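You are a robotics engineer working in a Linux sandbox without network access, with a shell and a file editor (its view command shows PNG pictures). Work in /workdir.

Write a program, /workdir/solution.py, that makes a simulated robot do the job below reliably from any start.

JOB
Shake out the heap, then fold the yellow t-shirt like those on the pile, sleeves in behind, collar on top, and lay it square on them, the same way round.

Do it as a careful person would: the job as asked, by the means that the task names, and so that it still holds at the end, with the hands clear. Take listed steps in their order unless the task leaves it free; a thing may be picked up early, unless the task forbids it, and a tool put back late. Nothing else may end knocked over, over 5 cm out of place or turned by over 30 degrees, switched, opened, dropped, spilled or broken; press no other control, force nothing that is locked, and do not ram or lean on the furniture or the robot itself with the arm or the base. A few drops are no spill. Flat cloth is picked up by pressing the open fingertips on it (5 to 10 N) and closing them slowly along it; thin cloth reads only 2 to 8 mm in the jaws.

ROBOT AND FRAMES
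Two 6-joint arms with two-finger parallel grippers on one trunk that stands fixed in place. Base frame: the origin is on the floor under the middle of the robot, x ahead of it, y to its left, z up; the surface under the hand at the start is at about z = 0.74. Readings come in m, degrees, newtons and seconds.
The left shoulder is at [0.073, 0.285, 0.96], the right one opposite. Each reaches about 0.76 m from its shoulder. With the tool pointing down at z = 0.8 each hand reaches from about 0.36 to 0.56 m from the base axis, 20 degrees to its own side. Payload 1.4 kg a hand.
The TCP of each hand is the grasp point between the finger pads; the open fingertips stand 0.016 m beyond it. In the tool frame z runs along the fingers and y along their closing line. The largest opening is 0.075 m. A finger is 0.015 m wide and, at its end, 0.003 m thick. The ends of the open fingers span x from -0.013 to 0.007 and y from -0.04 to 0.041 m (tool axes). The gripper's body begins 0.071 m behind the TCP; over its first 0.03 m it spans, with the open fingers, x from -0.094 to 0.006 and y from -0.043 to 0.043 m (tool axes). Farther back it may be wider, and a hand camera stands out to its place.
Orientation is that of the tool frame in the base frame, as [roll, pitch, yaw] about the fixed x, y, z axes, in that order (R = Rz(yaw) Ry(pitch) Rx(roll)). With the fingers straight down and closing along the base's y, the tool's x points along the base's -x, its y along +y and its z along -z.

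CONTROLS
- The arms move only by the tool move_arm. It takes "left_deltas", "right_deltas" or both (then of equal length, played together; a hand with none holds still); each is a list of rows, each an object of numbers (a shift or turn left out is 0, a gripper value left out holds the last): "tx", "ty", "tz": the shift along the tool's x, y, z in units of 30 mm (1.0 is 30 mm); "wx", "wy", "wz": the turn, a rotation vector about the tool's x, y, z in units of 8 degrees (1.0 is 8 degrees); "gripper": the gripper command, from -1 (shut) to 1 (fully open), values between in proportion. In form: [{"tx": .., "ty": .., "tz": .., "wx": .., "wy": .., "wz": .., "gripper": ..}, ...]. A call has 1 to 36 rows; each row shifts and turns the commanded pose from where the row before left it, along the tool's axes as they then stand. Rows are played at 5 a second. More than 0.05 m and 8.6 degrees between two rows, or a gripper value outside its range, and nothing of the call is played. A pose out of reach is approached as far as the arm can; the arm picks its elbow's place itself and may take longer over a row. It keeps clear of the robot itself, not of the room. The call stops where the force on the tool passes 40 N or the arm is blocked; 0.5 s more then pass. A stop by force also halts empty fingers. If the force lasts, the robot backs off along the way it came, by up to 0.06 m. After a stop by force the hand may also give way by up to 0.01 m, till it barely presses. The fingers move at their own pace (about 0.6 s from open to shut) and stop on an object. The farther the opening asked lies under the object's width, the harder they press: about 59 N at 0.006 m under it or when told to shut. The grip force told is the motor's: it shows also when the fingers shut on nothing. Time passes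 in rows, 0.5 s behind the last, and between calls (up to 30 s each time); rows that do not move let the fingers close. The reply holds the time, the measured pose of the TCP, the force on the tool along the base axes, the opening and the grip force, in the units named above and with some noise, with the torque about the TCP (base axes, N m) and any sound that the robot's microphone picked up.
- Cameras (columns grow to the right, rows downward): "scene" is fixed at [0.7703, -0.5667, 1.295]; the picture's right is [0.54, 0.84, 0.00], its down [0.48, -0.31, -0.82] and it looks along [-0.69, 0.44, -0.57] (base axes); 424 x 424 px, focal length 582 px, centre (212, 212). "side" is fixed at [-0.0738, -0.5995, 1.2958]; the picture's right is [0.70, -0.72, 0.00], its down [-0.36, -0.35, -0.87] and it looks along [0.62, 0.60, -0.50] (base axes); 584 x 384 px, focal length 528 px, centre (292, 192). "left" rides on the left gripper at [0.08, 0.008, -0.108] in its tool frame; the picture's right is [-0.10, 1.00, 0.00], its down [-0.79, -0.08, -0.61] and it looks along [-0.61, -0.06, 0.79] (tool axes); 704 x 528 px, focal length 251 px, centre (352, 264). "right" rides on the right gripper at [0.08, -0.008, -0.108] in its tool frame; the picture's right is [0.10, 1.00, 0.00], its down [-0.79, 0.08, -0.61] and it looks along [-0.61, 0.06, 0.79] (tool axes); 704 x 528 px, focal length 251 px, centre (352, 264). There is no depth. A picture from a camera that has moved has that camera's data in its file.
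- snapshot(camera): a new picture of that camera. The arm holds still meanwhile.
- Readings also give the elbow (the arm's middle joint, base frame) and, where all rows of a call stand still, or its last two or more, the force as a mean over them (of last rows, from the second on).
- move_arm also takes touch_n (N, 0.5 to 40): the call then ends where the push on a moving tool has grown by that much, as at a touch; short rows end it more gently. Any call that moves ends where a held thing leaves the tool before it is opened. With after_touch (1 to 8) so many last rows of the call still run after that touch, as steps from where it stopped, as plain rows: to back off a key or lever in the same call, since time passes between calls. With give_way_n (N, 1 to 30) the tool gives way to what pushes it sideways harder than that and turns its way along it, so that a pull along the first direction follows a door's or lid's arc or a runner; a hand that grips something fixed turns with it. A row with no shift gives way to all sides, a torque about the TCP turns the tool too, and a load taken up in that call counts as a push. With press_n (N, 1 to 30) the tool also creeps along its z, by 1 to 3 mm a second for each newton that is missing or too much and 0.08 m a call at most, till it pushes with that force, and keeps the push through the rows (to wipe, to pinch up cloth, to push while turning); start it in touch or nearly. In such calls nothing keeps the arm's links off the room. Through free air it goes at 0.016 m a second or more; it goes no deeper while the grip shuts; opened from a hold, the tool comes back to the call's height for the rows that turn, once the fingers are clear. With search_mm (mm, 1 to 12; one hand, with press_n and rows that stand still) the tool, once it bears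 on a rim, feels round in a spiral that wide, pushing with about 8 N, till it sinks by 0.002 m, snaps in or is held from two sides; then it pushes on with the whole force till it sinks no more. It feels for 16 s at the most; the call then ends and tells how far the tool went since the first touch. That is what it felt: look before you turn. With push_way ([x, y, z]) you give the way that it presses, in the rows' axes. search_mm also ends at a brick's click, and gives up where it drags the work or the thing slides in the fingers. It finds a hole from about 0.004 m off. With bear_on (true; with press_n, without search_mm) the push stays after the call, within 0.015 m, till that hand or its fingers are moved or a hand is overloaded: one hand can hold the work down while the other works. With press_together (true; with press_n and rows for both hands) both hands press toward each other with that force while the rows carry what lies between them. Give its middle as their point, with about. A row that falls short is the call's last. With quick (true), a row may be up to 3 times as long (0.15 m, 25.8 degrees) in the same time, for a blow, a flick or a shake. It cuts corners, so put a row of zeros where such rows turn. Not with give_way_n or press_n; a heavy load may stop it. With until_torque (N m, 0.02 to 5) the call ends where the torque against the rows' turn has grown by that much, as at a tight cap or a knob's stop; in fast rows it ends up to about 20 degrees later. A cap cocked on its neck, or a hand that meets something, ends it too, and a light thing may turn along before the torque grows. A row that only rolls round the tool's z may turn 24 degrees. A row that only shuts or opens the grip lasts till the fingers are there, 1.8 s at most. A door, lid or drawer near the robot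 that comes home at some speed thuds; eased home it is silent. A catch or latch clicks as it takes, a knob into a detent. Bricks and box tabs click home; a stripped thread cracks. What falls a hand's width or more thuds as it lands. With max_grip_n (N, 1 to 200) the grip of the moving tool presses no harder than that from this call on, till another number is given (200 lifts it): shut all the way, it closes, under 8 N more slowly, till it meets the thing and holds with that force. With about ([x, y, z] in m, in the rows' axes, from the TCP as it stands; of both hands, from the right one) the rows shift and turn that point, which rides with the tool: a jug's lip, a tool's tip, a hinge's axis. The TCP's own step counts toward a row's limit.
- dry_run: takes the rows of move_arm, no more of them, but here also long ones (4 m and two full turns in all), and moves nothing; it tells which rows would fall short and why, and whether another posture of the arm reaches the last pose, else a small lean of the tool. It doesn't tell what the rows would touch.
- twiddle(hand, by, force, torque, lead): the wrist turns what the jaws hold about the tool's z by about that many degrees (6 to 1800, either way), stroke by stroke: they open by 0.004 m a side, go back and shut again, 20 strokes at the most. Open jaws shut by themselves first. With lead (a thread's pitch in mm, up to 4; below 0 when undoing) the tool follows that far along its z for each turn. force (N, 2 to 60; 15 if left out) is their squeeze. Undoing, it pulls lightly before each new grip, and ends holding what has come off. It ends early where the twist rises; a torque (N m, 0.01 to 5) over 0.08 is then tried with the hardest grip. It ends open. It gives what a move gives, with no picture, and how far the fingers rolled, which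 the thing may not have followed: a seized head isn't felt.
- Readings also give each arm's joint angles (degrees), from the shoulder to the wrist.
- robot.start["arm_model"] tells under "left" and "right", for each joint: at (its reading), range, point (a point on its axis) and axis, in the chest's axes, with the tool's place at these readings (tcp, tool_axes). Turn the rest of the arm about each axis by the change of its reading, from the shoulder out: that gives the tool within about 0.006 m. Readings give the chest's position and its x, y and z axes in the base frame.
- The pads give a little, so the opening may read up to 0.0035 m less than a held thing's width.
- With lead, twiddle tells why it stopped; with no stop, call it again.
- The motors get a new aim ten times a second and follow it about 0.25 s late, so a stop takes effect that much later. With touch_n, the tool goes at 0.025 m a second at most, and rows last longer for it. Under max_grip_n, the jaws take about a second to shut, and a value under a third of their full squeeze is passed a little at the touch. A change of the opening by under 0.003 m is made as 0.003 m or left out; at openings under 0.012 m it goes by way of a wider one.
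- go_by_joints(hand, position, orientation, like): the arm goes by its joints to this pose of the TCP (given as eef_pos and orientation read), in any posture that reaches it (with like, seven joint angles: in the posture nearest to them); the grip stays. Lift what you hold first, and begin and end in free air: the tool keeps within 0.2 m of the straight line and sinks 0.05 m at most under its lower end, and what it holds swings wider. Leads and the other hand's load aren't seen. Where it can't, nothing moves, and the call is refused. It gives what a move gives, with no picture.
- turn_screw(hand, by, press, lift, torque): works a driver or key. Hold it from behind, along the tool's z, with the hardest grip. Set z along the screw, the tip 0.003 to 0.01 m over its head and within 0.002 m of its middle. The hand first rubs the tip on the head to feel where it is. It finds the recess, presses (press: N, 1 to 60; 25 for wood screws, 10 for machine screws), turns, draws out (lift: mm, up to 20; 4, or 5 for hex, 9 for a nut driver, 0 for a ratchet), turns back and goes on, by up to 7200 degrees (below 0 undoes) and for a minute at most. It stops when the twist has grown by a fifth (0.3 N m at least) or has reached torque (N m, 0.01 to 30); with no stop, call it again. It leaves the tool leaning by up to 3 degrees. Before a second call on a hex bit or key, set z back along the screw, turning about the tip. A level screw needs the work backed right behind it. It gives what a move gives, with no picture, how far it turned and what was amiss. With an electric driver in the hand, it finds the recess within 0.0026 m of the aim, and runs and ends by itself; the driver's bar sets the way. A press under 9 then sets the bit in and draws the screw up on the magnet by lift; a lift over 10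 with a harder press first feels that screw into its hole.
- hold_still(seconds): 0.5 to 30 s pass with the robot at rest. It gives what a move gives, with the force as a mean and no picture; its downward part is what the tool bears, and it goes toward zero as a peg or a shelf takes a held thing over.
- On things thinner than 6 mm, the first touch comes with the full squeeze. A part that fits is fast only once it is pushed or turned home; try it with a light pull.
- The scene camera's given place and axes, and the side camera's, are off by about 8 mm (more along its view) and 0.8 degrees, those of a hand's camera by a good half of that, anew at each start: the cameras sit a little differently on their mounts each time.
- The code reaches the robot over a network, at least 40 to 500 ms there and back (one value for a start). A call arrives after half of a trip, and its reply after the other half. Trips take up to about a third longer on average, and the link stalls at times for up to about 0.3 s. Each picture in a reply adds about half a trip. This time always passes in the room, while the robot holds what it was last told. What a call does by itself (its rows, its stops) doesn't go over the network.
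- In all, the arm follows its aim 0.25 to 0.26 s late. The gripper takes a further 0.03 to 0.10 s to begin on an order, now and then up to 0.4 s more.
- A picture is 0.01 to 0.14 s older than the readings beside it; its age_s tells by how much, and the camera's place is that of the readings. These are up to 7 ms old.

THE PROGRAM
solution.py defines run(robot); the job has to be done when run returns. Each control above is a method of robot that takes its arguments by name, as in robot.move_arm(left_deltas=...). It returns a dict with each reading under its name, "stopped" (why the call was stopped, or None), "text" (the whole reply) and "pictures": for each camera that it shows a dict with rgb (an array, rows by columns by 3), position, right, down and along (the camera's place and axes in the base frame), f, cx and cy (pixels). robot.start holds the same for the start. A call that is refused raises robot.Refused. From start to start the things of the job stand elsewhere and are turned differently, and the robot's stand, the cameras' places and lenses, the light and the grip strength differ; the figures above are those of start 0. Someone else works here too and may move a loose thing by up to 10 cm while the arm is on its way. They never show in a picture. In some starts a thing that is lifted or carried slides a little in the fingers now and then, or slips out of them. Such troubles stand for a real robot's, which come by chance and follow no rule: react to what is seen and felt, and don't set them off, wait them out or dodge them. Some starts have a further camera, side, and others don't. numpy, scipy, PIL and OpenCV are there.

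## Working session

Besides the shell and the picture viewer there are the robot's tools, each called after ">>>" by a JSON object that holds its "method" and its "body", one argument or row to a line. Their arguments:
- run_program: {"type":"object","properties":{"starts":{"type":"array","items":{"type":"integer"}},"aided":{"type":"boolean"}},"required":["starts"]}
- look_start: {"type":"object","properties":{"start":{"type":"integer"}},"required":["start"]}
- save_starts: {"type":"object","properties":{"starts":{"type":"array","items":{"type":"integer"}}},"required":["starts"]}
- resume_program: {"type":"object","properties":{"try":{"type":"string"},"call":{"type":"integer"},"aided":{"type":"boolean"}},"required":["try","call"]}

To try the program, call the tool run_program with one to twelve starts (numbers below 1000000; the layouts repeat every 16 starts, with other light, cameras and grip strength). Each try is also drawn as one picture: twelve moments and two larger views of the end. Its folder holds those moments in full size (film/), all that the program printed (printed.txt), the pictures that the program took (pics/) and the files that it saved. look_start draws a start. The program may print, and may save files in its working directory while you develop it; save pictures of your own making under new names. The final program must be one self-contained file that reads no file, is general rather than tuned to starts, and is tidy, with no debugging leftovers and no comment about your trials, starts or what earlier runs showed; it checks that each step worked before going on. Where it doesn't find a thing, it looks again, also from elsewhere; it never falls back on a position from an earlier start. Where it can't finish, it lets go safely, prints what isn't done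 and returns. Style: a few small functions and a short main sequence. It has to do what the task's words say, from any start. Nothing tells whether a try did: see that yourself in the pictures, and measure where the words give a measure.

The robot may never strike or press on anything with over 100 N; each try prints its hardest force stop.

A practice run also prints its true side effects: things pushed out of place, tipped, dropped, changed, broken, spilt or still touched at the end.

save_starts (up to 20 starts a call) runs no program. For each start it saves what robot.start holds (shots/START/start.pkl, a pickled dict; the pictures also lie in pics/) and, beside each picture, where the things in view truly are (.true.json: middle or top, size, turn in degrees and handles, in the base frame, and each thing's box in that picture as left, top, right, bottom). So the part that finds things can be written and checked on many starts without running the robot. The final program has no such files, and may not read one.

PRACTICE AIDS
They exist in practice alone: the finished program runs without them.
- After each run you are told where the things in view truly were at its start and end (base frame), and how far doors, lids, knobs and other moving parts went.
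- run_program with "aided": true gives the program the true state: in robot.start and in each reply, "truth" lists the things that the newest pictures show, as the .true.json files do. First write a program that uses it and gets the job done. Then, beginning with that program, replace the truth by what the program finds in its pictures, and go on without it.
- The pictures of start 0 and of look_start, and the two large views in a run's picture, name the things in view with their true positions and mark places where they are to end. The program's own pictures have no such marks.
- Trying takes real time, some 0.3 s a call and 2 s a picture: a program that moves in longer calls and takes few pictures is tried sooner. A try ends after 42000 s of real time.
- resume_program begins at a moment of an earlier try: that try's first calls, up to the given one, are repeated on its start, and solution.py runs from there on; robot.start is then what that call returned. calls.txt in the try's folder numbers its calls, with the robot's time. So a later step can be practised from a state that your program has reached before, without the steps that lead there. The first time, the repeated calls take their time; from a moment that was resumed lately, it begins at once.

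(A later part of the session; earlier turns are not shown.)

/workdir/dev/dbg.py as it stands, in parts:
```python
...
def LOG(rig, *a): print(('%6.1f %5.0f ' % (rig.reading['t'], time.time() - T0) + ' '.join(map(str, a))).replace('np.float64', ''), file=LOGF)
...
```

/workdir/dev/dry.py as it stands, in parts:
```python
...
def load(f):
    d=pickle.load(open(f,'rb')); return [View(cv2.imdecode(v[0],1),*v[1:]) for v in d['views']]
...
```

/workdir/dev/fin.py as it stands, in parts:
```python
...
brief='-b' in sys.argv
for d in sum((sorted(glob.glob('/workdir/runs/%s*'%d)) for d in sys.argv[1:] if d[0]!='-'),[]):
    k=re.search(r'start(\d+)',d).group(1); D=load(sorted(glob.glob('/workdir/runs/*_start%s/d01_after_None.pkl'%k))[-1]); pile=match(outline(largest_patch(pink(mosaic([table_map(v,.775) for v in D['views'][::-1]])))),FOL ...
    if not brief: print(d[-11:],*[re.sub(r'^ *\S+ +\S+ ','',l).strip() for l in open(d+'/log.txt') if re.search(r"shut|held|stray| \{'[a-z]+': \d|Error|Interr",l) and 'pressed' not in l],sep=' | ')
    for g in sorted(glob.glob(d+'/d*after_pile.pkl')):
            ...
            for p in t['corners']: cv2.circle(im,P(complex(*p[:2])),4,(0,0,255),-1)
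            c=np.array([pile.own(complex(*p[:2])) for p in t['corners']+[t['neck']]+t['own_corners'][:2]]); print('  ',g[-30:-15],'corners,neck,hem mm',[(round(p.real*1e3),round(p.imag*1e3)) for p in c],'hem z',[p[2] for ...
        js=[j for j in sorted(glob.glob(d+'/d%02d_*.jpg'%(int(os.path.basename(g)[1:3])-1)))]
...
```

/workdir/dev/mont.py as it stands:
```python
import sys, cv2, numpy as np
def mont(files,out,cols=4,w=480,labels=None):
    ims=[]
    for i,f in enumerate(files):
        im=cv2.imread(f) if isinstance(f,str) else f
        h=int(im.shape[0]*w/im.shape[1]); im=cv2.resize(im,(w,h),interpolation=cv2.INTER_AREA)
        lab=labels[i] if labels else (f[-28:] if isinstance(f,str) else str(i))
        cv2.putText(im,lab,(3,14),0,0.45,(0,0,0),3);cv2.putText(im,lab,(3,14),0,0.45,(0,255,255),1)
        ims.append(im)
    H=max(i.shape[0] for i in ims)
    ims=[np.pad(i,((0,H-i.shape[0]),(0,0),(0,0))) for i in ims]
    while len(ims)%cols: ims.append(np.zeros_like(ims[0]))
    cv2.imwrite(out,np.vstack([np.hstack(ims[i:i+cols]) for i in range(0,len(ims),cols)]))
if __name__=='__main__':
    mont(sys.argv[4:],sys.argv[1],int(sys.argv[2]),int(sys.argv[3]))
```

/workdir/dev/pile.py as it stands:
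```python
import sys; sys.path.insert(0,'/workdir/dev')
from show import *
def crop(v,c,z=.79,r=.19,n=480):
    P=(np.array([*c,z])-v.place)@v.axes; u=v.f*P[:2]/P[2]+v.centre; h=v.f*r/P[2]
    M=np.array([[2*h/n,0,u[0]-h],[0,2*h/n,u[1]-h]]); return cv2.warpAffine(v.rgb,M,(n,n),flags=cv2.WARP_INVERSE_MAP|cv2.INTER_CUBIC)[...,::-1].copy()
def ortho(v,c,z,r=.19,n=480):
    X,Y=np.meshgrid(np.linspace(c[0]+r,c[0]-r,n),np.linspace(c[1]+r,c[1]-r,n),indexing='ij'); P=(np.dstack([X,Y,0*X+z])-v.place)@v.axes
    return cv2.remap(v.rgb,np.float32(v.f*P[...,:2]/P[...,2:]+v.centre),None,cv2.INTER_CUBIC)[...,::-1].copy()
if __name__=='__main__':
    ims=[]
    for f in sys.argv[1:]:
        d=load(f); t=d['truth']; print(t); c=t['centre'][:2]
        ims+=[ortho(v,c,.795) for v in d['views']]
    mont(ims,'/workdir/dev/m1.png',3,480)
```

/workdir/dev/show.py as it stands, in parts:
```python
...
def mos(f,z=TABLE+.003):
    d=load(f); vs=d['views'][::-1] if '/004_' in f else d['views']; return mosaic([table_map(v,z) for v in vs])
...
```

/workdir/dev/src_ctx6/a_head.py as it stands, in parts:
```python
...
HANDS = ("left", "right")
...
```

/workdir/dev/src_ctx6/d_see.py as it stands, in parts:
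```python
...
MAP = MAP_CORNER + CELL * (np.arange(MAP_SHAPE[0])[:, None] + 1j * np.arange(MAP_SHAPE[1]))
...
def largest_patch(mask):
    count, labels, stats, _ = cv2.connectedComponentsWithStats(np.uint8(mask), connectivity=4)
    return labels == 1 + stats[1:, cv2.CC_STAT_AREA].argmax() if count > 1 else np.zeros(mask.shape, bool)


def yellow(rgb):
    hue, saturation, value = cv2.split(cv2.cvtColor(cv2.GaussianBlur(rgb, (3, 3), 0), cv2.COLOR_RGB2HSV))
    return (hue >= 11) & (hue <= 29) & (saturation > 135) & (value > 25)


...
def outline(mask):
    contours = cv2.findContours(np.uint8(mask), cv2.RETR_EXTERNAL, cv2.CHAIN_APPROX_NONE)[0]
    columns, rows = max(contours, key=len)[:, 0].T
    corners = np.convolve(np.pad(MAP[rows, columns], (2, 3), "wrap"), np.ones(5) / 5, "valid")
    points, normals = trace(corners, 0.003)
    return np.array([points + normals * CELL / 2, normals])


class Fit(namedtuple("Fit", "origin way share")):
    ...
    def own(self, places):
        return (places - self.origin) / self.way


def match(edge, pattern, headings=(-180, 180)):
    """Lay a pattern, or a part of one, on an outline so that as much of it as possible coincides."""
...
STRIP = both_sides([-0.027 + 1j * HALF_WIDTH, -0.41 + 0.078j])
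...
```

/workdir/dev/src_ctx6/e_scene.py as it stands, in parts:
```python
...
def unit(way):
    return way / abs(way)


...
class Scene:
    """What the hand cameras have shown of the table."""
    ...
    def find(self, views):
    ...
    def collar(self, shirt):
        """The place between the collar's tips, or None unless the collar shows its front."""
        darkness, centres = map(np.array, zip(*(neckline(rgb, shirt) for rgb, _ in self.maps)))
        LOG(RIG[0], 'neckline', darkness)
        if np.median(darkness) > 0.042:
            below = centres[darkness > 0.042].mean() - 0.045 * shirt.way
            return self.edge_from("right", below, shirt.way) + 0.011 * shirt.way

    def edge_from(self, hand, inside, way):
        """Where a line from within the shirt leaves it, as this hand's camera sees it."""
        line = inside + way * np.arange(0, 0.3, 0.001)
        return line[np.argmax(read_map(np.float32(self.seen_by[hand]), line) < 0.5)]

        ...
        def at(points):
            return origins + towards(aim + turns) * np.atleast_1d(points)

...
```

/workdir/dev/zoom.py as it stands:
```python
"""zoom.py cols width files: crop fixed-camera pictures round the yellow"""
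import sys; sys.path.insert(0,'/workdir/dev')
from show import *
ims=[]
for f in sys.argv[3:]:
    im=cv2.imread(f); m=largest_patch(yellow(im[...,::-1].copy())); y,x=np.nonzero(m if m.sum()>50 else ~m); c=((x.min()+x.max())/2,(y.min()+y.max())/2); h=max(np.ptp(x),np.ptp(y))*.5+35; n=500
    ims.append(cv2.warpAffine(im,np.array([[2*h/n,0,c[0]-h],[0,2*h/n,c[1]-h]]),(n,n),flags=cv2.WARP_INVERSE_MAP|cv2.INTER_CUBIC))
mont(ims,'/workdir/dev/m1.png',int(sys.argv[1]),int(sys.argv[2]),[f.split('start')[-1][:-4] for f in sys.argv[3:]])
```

>>> {"method": "resume_program", "body": {
  "try": "025_start22",
  "call": 102,
  "aided": true
}}

```text
start 22: the program ran to its end; ended at 237 s after 14 calls; force stops 0; side effects: none; picture: runs/029_start22/film.png
truly, at the start (base frame, m): yellow t-shirt middle [0.366, -0.305, 0.772], its own corners (two of the hem, then the upper outer ends) [[0.37, -0.384, 0.741], [0.362, -0.312, 0.741], [0.464, -0.255, 0.741], [0.289, -0.36, 0.741]], the middle of its top edge [0.388, -0.221, 0.745], 21% lying open; folded pink t-shirt middle [0.34, 0.098, 0.771], turned -97.0 degrees; folded blue t-shirt middle [0.35, 0.094, 0.75], turned -100.0 degrees
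truly, at the end (base frame, m): yellow t-shirt middle [0.329, 0.109, 0.792], its own corners (two of the hem, then the upper outer ends) [[0.399, 0.226, 0.744], [0.39, 0.042, 0.796], [0.405, 0.079, 0.787], [0.411, 0.11, 0.785]], the middle of its top edge [0.441, 0.092, 0.783], 33% lying open; folded pink t-shirt middle [0.34, 0.098, 0.771], turned -97.0 degrees; folded blue t-shirt middle [0.35, 0.094, 0.75], turned -100.0 degrees
```

```bash
cd /workdir; python3 dev/fin.py 027 028 029
```

```text
027_start22 | {'inset': 0.02, 'open': 0.072} | strip stray 0.021 (-0.011+0.006j) | shut [('left', 0.0065), ('right', 0.0067)] | held [('left', 0.0062), ('right', 0.0067)] | pile stray 0.033
   sides [(114, -106), (121, -106), (114, -101), (100, -90)] ends -223 0 fill 0.86
   027_start22/d02 corners,neck,hem mm [(-214, -93), (-16, -94), (-24, 108), (-218, 94), (-7, 6), (-62, 96), (-47, -51)] hem z [0.766, 0.788] top 0.816 open 0.32
028_start22 | {'inset': 0.011, 'open': 0.074} | strip stray 0.021 (-0.011+0.006j) | shut [('left', 0.0049), ('right', 0.0062)] | held [('left', 0.0046), ('right', 0.0062)] | pile stray 0.024
   sides [(110, -107), (111, -107), (107, -100), (92, -95)] ends -220 7 fill 0.85
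   028_start22/d02 corners,neck,hem mm [(-201, -99), (-28, -111), (-22, 115), (-212, 85), (-1, -15), (-52, 108), (-41, -36)] hem z [0.761, 0.791] top 0.823 open 0.31
029_start22 | {'inset': 0.02, 'open': 0.074, 'more': 0.016} | strip stray 0.021 (-0.011+0.006j) | shut [('left', 0.0067), ('right', 0.0065)] | held [('left', 0.0065), ('right', 0.0065)] | pile stray 0.031
   sides [(117, -109), (118, -108), (111, -102), (102, -93)] ends -223 3 fill 0.85
   029_start22/d02 corners,neck,hem mm [(-209, -96), (-27, -107), (-31, 125), (-219, 91), (-4, 7), (-63, 134), (-48, -49)] hem z [0.744, 0.796] top 0.817 open 0.33
```

View /workdir/dev/m1.png

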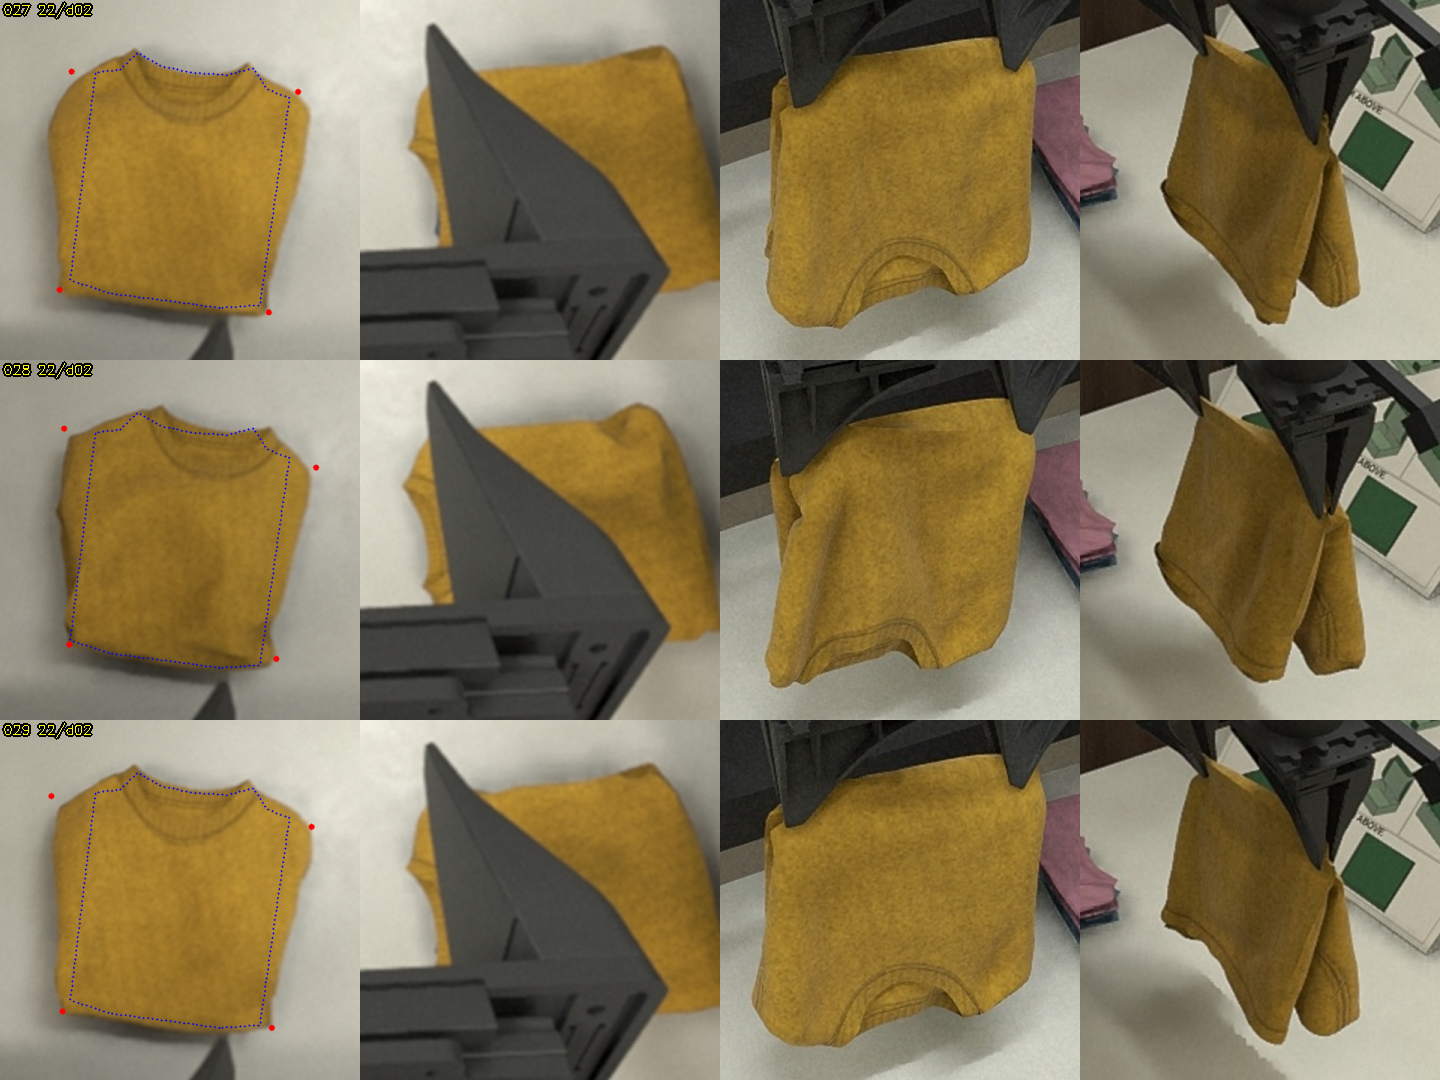

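```bash
cd /workdir && cat > dev/strips.py <<'E'
"""strips.py RUN...: strip measures (left/right of the collar) and pictures"""
import sys; sys.path.insert(0,'/workdir/dev')
from pile import *
exec(open('/workdir/src/e_scene.py').read()); LOG=lambda *a:0; RIG=[0]
ims=[];labs=[]
for d in sum((sorted(glob.glob('/workdir/runs/%s*'%d)) for d in sys.argv[1:]),[]):
    for f in sorted(glob.glob(d+'/d*after_sides.pkl')):
        D=load(f); s=Scene(); s.find(D['views']); e=outline(s.shirt); st=match(e,STRIP,(-54,55)); c=s.collar(st) or st.origin; o=st.own(c)
        W=[(round(1e3*(st.own(s.edge_from('left',st.at(a),1j*st.way)).imag-o.imag)),round(1e3*(st.own(s.edge_from('right',st.at(a),-1j*st.way)).imag-o.imag))) for a in (-.07,-.215,-.35)]
        t=D['truth']; off=t and (c-.011*st.way-complex(*t['neck'][:2]))
        print(f[14:-16],W,[a-b for a,b in W],'len',round(1e3*(o.real-st.own(s.edge_from('left',st.at(-.3),-st.way)).real)),'way %d'%np.angle(st.way,deg=1),np.round(c,3),t and [(round(1e3*p.real),round(1e3*p.imag)) for p in (st.own(complex(*q[:2])+off) for q in t['own_corners'])])
        m=st.at(-.21); im=ortho(D['views'][1],(m.real,m.imag),.75,.25,500); P=lambda p:(int(250-(p-m).imag/.5*500),int(250-(p-m).real/.5*500))
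        if t:
            for p,k in zip(t['own_corners'],[(255,0,0),(255,200,0),(0,0,255),(255,0,255)]): cv2.circle(im,P(complex(*p[:2])+off),4,k,-1)
        ims.append(im[:,100:400].copy()); labs.append(f[14:17]+' '+f.split('start')[-1][:6])
mont(ims,'/workdir/dev/m2.png',min(len(ims),9),210,labs)
E
python3 dev/strips.py 025; python3 dev/zoom.py 6 300 $(ls runs/025_start{16,18,22,26,20,27}/d*sidehang*.jpg)
```

```text
025_start16/d09 [(88, -91), (91, -98), (84, -79)] [179, 189, 163] len 393 way -8 (0.614-0.251j) [(-356, 78), (-397, -75), (-138, 35), (-87, -9)]
025_start18/d09 [(78, -81), (78, -93), (78, -82)] [159, 171, 160] len 406 way -9 (0.628-0.259j) [(-359, 57), (-412, -64), (-109, 34), (-81, -37)]
025_start19/d09 [(85, -76), (85, -89), (100, -76)] [161, 174, 176] len 410 way -9 (0.623-0.262j) [(-374, 74), (-338, -92), (-105, 29), (-68, -1)]
025_start20/d12 [(89, -97), (84, -102), (79, -84)] [186, 186, 163] len 388 way -13 (0.616-0.266j) [(-419, -16), (-382, 0), (-146, 1), (-107, -1)]
025_start21/d12 [(85, -112), (71, -116), (55, -103)] [197, 187, 158] len 434 way -2 (0.631-0.228j) [(-374, 38), (-390, 35), (-114, 37), (-75, 21)]
025_start22/d08 [(83, -97), (84, -99), (73, -72)] [180, 183, 145] len 398 way -8 (0.623-0.255j) [(-410, 77), (-396, -39), (-103, 42), (-103, -26)]
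025_start25/d17 [(84, -106), (90, -107), (77, -82)] [190, 197, 159] len 420 way -2 (0.634-0.197j) [(-409, 12), (-378, 17), (-92, 18), (-94, -23)]
025_start26/d09 [(83, -94), (79, -89), (72, -78)] [177, 168, 150] len 421 way -11 (0.637-0.284j) [(-375, 43), (-383, 22), (-117, -11), (-68, -10)]
025_start27/d09 [(95, -76), (95, -80), (114, -65)] [171, 175, 179] len 401 way -9 (0.626-0.262j) [(-370, 108), (-377, -72), (-115, 6), (-91, -22)]
```

View /workdir/dev/m2.png

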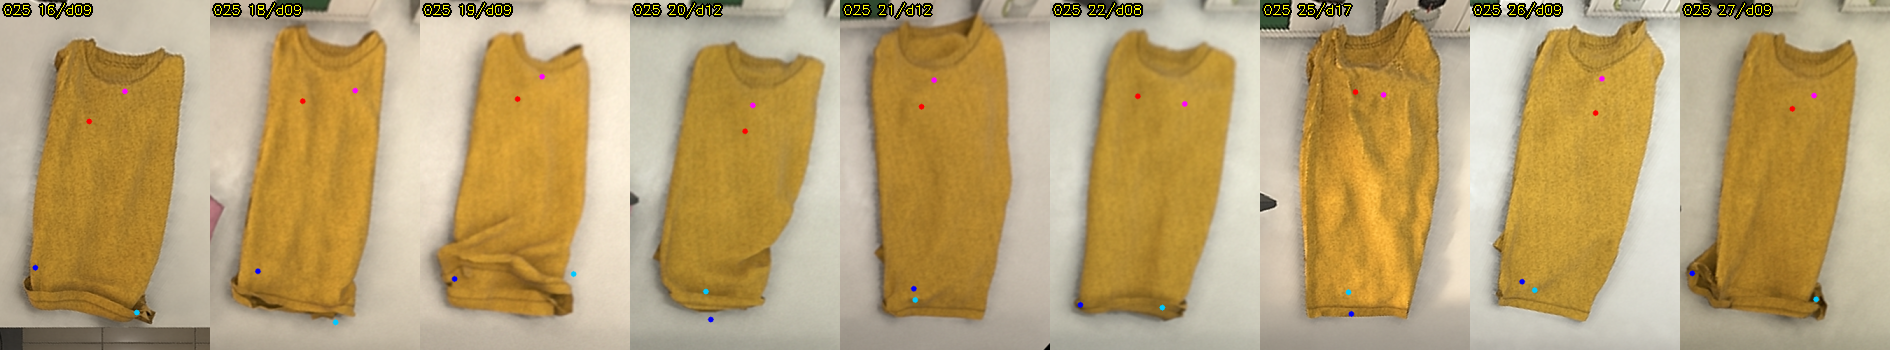

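View /workdir/dev/m1.png

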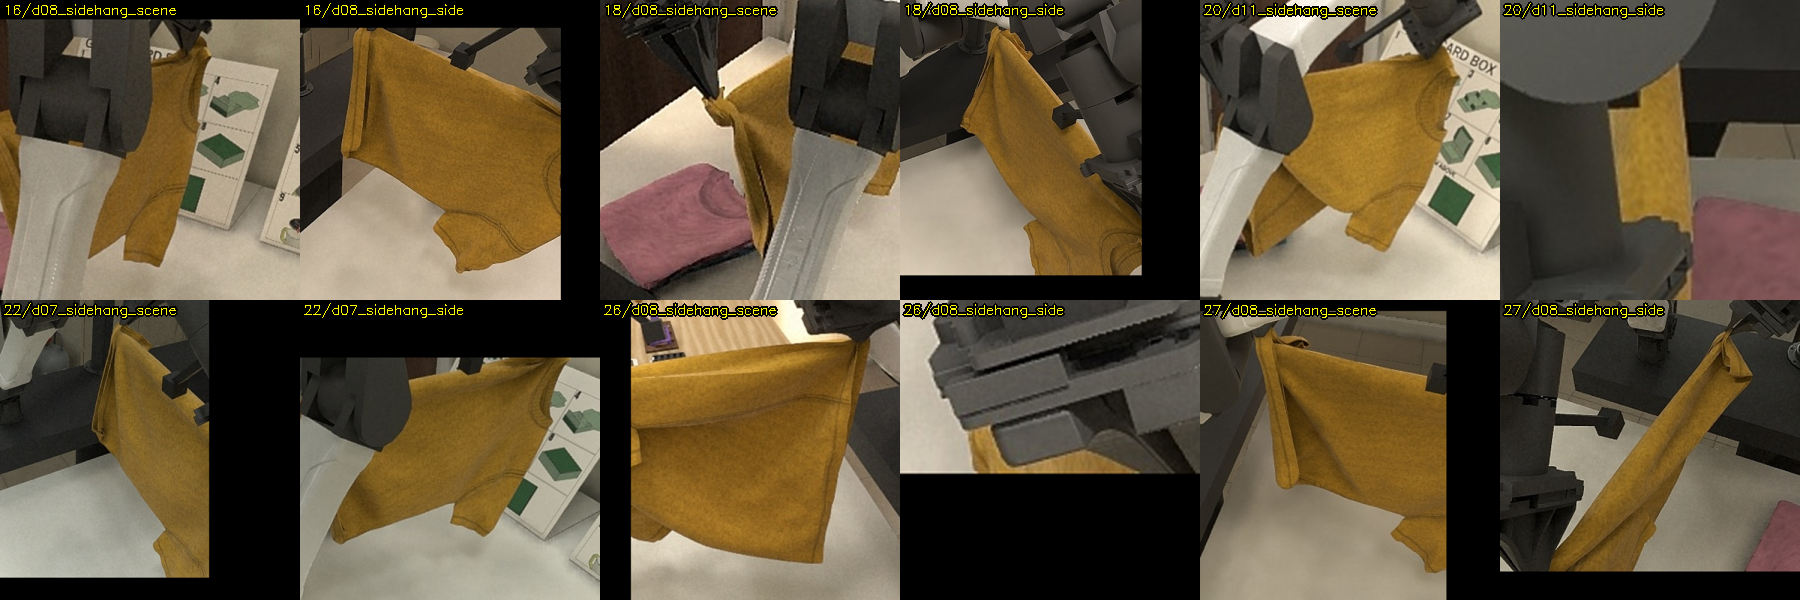

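```bash
cd /workdir && for n in 017 018 019 020 021 022 023; do echo "$n: $(grep -E "shut| \{'[a-z]+': " runs/${n}*/log.txt | grep -v pressed | sed -E 's/^ *\S+ +\S+ //' | tr '\n' '|' | cut -c1-250)"; done; for k in 16 18 19 20 21 22 25 26 27; do echo "== $k $(grep -B12 "hemhang" runs/025_start$k/log.txt | grep -E "pressed|shut|stretch" | tail -7| sed -E 's/^ *\S+ +\S+ //' | awk '/pressed/{s=""} {s=s" | "$0} END {print s}' | sed -E 's/([0-9]{2})\.[0-9]{3}/\1/g' | cut -c1-330)"; done
python3 dev/show.py dev/m1.png 5 380 $(for k in 16 18 19 20 21 22 25 26 27; do ls runs/025_start$k/d*after*.pkl | grep -B1 after_flat.pkl | head -1; done); cp dev/m1.png dev/m2.png;  python3 dev/zoom.py 6 300 $(ls runs/025_start{16,18,19,20,21,22,25,26,27}/d*hemhang*.jpg)
```

```text
017: {'ops': ['flat', 'sides', 'pile']}|shut [('left', 0.0035), ('right', 0.0041)]|shut [('left', 0.003), ('right', 0.0041)]|
018: {'ops': ['flat', 'sides', 'pile']}|shut [('left', 0.0035), ('right', 0.0041)]|shut [('left', 0.0049), ('right', 0.0043)]|shut [('left', 0.0046), ('right', 0.0043)]|
019: {'ops': ['flat'], 'cw': 1j, 'ca': 0.008, 'cu': 0.017, 'cm': 0.007}|shut [('left', 0.0038), ('right', 0.0051)]|
020: {'ops': ['flat'], 'cw': (1+1j), 'ca': 0.011, 'cu': 0.011, 'cm': 0.007}|shut [('left', 0.0024), ('right', 0.0046)]|
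021: {'ops': ['flat'], 'cw': 1, 'ca': 0.001, 'cu': 0.011}|shut [('left', 0.0016), ('right', 0.0016)]|
022: {'ops': ['flat'], 'cw': 1j, 'ca': 0.002, 'cu': 0.019}|shut [('left', 0.0038), ('right', 0.0035)]|
023: {'ops': ['flat', 'sides', 'pile']}|shut [('left', 0.0038), ('right', 0.0019)]|shut [('left', 0.0008), ('right', 0.0038)]|shut [('left', 0.0032), ('right', 0.0038)]|
== 16  | pressed {'left': ((10.6), 3.2, [0.436, -0.107, 0.74, 10, 20, 63]), 'right': ((5.6), 0.7, [0.555, -0.348, 0.74, 1.625, 0.917, 29])} | shut [('left', 0.004), ('right', 0.0041)] | stretch 0.283 0.271 0.7 | stretch 0.298 0.279 2.7 | stretch 0.313 0.285 2.5 | stretch 0.328 0.292 5.1
== 18  | pressed {'left': ((14.7), 1.4, [0.462, -0.15, 0.74, 24, 24, 43]), 'right': ((4.8), 1.2, [0.519, -0.398, 0.74, -0.0, 0.0, 23])} | shut [('left', 0.0039), ('right', 0.0039)] | stretch 0.27 0.261 0.1 | stretch 0.285 0.27 1.6 | stretch 0.3 0.279 1.6 | stretch 0.315 0.285 3.9
== 19  | pressed {'left': ((8.1), 1.2, [0.467, -0.156, 0.74, 27, 17, 30]), 'right': ((7.2), 2.9, [0.424, -0.441, 0.74, 0.0, -0.0, 12])} | shut [('left', 0.0036), ('right', 0.0036)] | stretch 0.303 0.294 1.1 | stretch 0.318 0.302 2.1 | stretch 0.333 0.309 4.3
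== 20  | pressed {'left': ((9.0), 0.4, [0.449, -0.13, 0.74, 16, 27, 56]), 'right': ((2.4), 0.9, [0.551, -0.36, 0.74, 1.292, 0.663, 27])} | shut [('left', 0.0039), ('right', 0.003)] | stretch 0.267 0.252 1.6 | stretch 0.282 0.259 2.7 | stretch 0.297 0.264 3.6
== 21  | pressed {'left': ((13.5), 2.9, [0.405, -0.107, 0.74, 6.275, 11, 60]), 'right': ((5.4), 2.7, [0.467, -0.343, 0.74, 0.0, 0.0, 18])} | shut [('left', 0.0046), ('right', 0.0023)] | stretch 0.259 0.254 1.2 | stretch 0.274 0.266 2.2 | stretch 0.289 0.274 2.4 | stretch 0.304 0.283 2.6 | stretch 0.319 0.289 4.0
== 22  | pressed {'left': ((9.5), 7.2, [0.421, -0.072, 0.74, 2.727, 4.773, 60]), 'right': ((2.6), 1.0, [0.492, -0.315, 0.74, -0.0, -0.0, 17])} | shut [('left', 0.0038), ('right', 0.0035)] | stretch 0.269 0.261 0.6 | stretch 0.284 0.267 2.0 | stretch 0.299 0.275 3.1
== 25  | shut [('left', 0.0017), ('right', 0.0034)] | stretch 0.253 0.252 -0.2 | stretch 0.268 0.266 0.4 | stretch 0.283 0.276 1.3 | stretch 0.298 0.284 1.7 | stretch 0.313 0.291 1.5 | stretch 0.328 0.297 4.2
== 26  | pressed {'left': ((11.8), 1.4, [0.46, -0.097, 0.74, 13, 18, 52]), 'right': ((7.9), 4.2, [0.519, -0.342, 0.74, -0.0, -0.0, 16])} | shut [('left', 0.0041), ('right', 0.0037)] | stretch 0.266 0.253 2.2 | stretch 0.281 0.264 3.0 | stretch 0.296 0.271 4.2
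== 27  | pressed {'left': ((11.9), 4.5, [0.432, -0.082, 0.74, 5.728, 11, 63]), 'right': ((4.3), 0.9, [0.526, -0.336, 0.74, 0.0, 0.0, 22])} | shut [('left', 0.0034), ('right', 0.003)] | stretch 0.286 0.278 1.8 | stretch 0.301 0.287 2.5 | stretch 0.316 0.294 3.5
```

View /workdir/dev/m2.png

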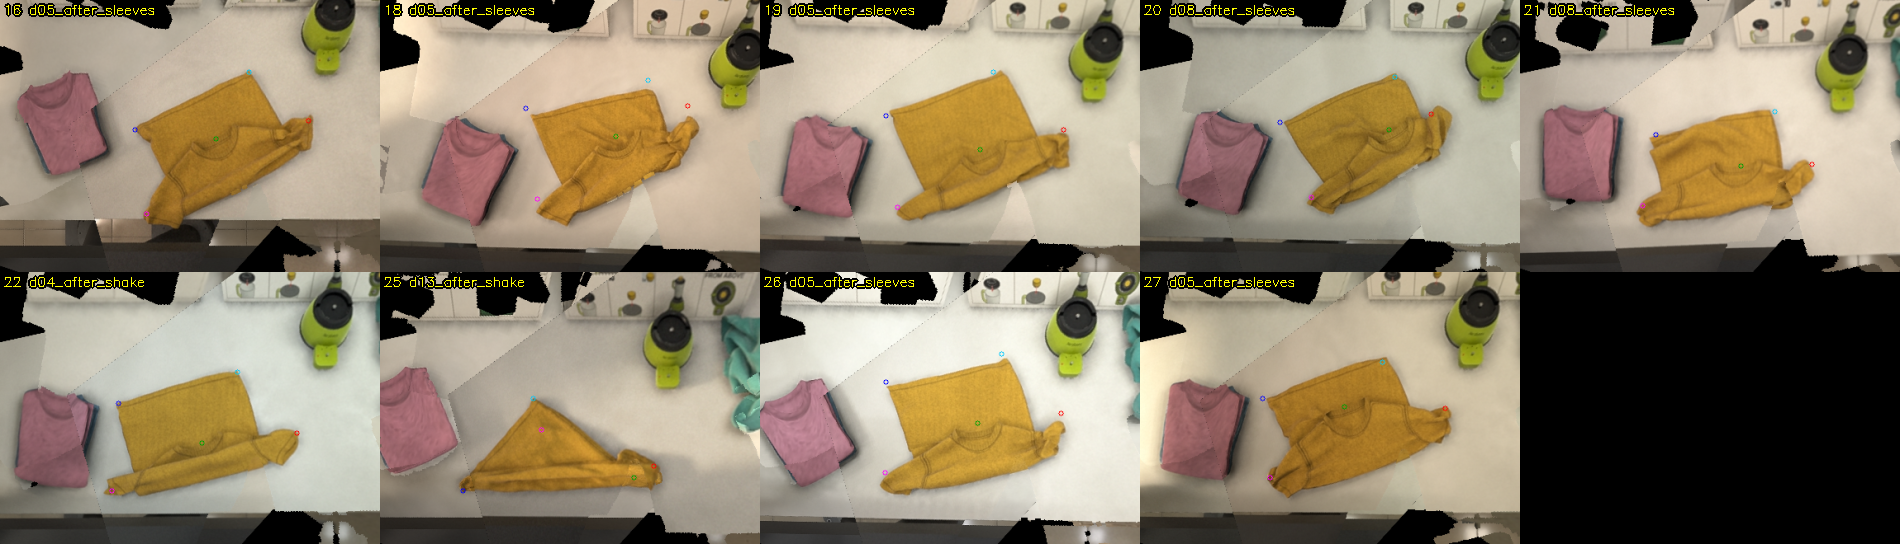

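```bash
cd /workdir && python3 dev/zoom.py 8 235 $(ls runs/025_start{16,18,19,20,21,22,26,27}/d*hemhang*.jpg); cat > dev/flats.py <<'E'
"""flats.py RUN...: hem end of the flat states"""
import sys; sys.path.insert(0,'/workdir/dev')
from pile import *
ims=[];labs=[]; whole='-w' in sys.argv
for d in sum((sorted(glob.glob('/workdir/runs/%s*'%d)) for d in sys.argv[1:] if d[0]!='-'),[]):
    for f in sorted(glob.glob(d+'/d*after_flat.pkl')):
        D=load(f); m=largest_patch(yellow(mos(f))); c=MAP[m].mean(); im=ortho(D['views'][1],(c.real-.02,c.imag),.745,.25,600)
        ims.append(im if whole else im[330:,40:560].copy()); labs.append(f[14:17]+' '+f.split('start')[-1][:6])
mont(ims,'/workdir/dev/m2.png',min(len(ims),6 if whole else 4),310 if whole else 400,labs)
E
python3 dev/flats.py 018 019 020 021 022 023 025_start22 025_start26
```

```text
(no output)
```

View /workdir/dev/m1.png

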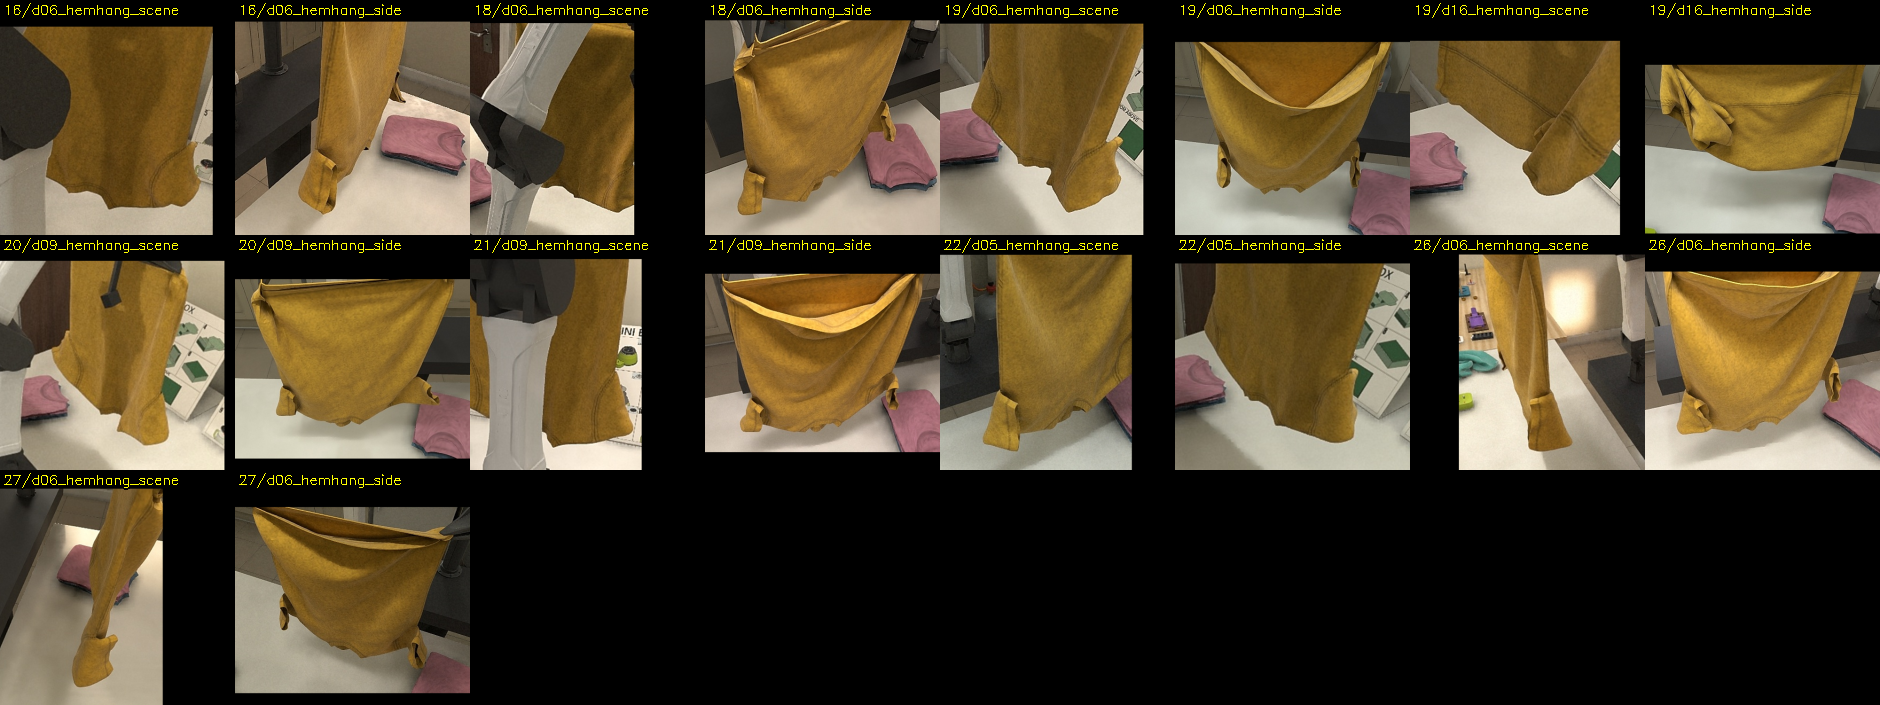

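View /workdir/dev/m2.png

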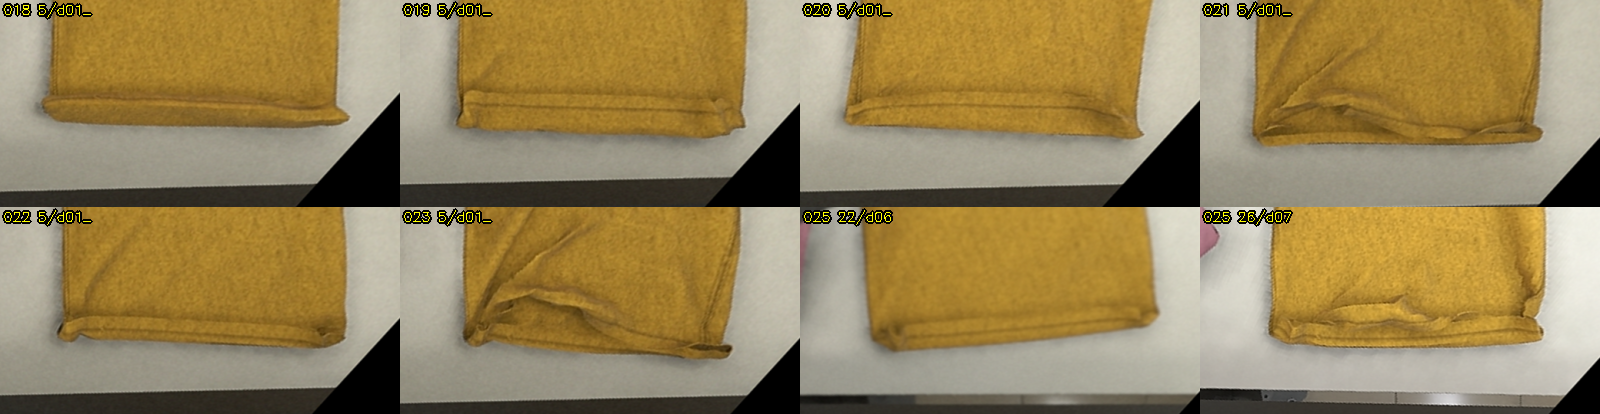

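```bash
cd /workdir && cat > /tmp/a.py <<'E'
import sys; sys.path.insert(0,'/workdir/dev')
from pile import *
import re
exec(open('/workdir/src/e_scene.py').read()); LOG=lambda *a:0; RIG=[0]
ims=[];labs=[]
for k in (16,18,19,20,21,22,25,26,27):
    d='/workdir/runs/025_start%d/'%k; L=open(d+'log.txt').read().split('\n'); i=[n for n,l in enumerate(L) if 'sidehang' in l][0]; j=max(n for n in range(i) if 'after_' in L[n]); f=re.search(r'd\d+_after\S+',L[j]).group(0)
    P=eval([l for l in L[j:i] if 'pressed' in l][0].split('pressed')[1]); D=load(d+f+'.pkl'); s=Scene(); s.find(D['views']); l,r=(complex(*P[h][2][:2]) for h in HANDS); w=unit(r-l)
    print(k,'inset',round(abs(s.edge_from('left',l,-w)-l),3),'span',round(abs(r-l),3),[np.round(P[h][2],2).tolist() for h in HANDS],[re.sub(r'^ *\S+ +\S+ ','',x) for x in L[j:i] if 'shut' in x],L[i-1].split('stretch')[1])
    m=(l+r)/2-.07j*w; im=ortho(D['views'][1],(m.real,m.imag),.745,.27,540)
    for p in (l,r):
        for q in (p+.019j*w,p-.019j*w): cv2.circle(im,(int(270-(q-m).imag*1e3),int(270-(q-m).real*1e3)),4,(255,0,0),-1)
    ims.append(im); labs.append(str(k))
mont(ims,'/workdir/dev/m1.png',5,370,labs)
E
python3 /tmp/a.py
```

```text
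16 inset 0.03 span 0.332 [[0.23, -0.17, 0.74, -2.75, -20.82, 83.44], [0.56, -0.14, 0.74, 14.65, -3.31, -12.5]] ["shut [('left', 0.0043), ('right', 0.0032)]"]  0.368 0.352 3.2
18 inset 0.03 span 0.324 [[0.22, -0.22, 0.74, 2.35, -20.26, 96.47], [0.54, -0.18, 0.74, 10.96, -1.53, -7.91]] ["shut [('left', 0.0039), ('right', 0.0046)]"]  0.419 0.393 2.9
19 inset 0.03 span 0.333 [[0.24, -0.15, 0.74, 0.39, -15.46, 90.91], [0.57, -0.1, 0.74, 19.97, -3.71, -10.36]] ["shut [('left', 0.0029), ('right', 0.0038)]"]  0.37 0.359 3.5
20 inset 0.03 span 0.315 [[0.24, -0.2, 0.74, 0.61, -11.41, 92.79], [0.56, -0.19, 0.74, 14.43, -5.62, -20.88]] ["shut [('left', 0.0018), ('right', 0.004)]"]  0.387 0.35 3.0
21 inset 0.042 span 0.329 [[0.22, -0.15, 0.74, -5.92, -19.61, 72.83], [0.55, -0.14, 0.74, 11.87, -1.92, -9.13]] ["shut [('left', 0.0027), ('right', 0.0038)]"]  0.413 0.389 3.8
22 inset 0.031 span 0.328 [[0.24, -0.13, 0.74, -5.11, -19.82, 75.14], [0.56, -0.09, 0.74, 17.58, -4.75, -14.83]] ["shut [('left', 0.0032), ('right', 0.0038)]"]  0.413 0.388 0.3
25 inset 0.045 span 0.32 [[0.22, -0.06, 0.74, -1.96, -20.81, 85.93], [0.54, -0.05, 0.74, 11.55, -6.11, -27.61]] ["shut [('left', 0.0017), ('right', 0.0031)]"]  0.417 0.403 0.2
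26 inset 0.032 span 0.338 [[0.22, -0.14, 0.74, -7.62, -18.9, 67.44], [0.56, -0.13, 0.74, 13.49, -4.8, -19.43]] ["shut [('left', 0.0033), ('right', 0.0037)]"]  0.41 0.394 3.1
27 inset 0.03 span 0.328 [[0.23, -0.15, 0.74, -8.86, -18.48, 63.84], [0.55, -0.11, 0.74, 15.87, -3.82, -13.39]] ["shut [('left', 0.0038), ('right', 0.0034)]"]  0.412 0.392 3.7
```

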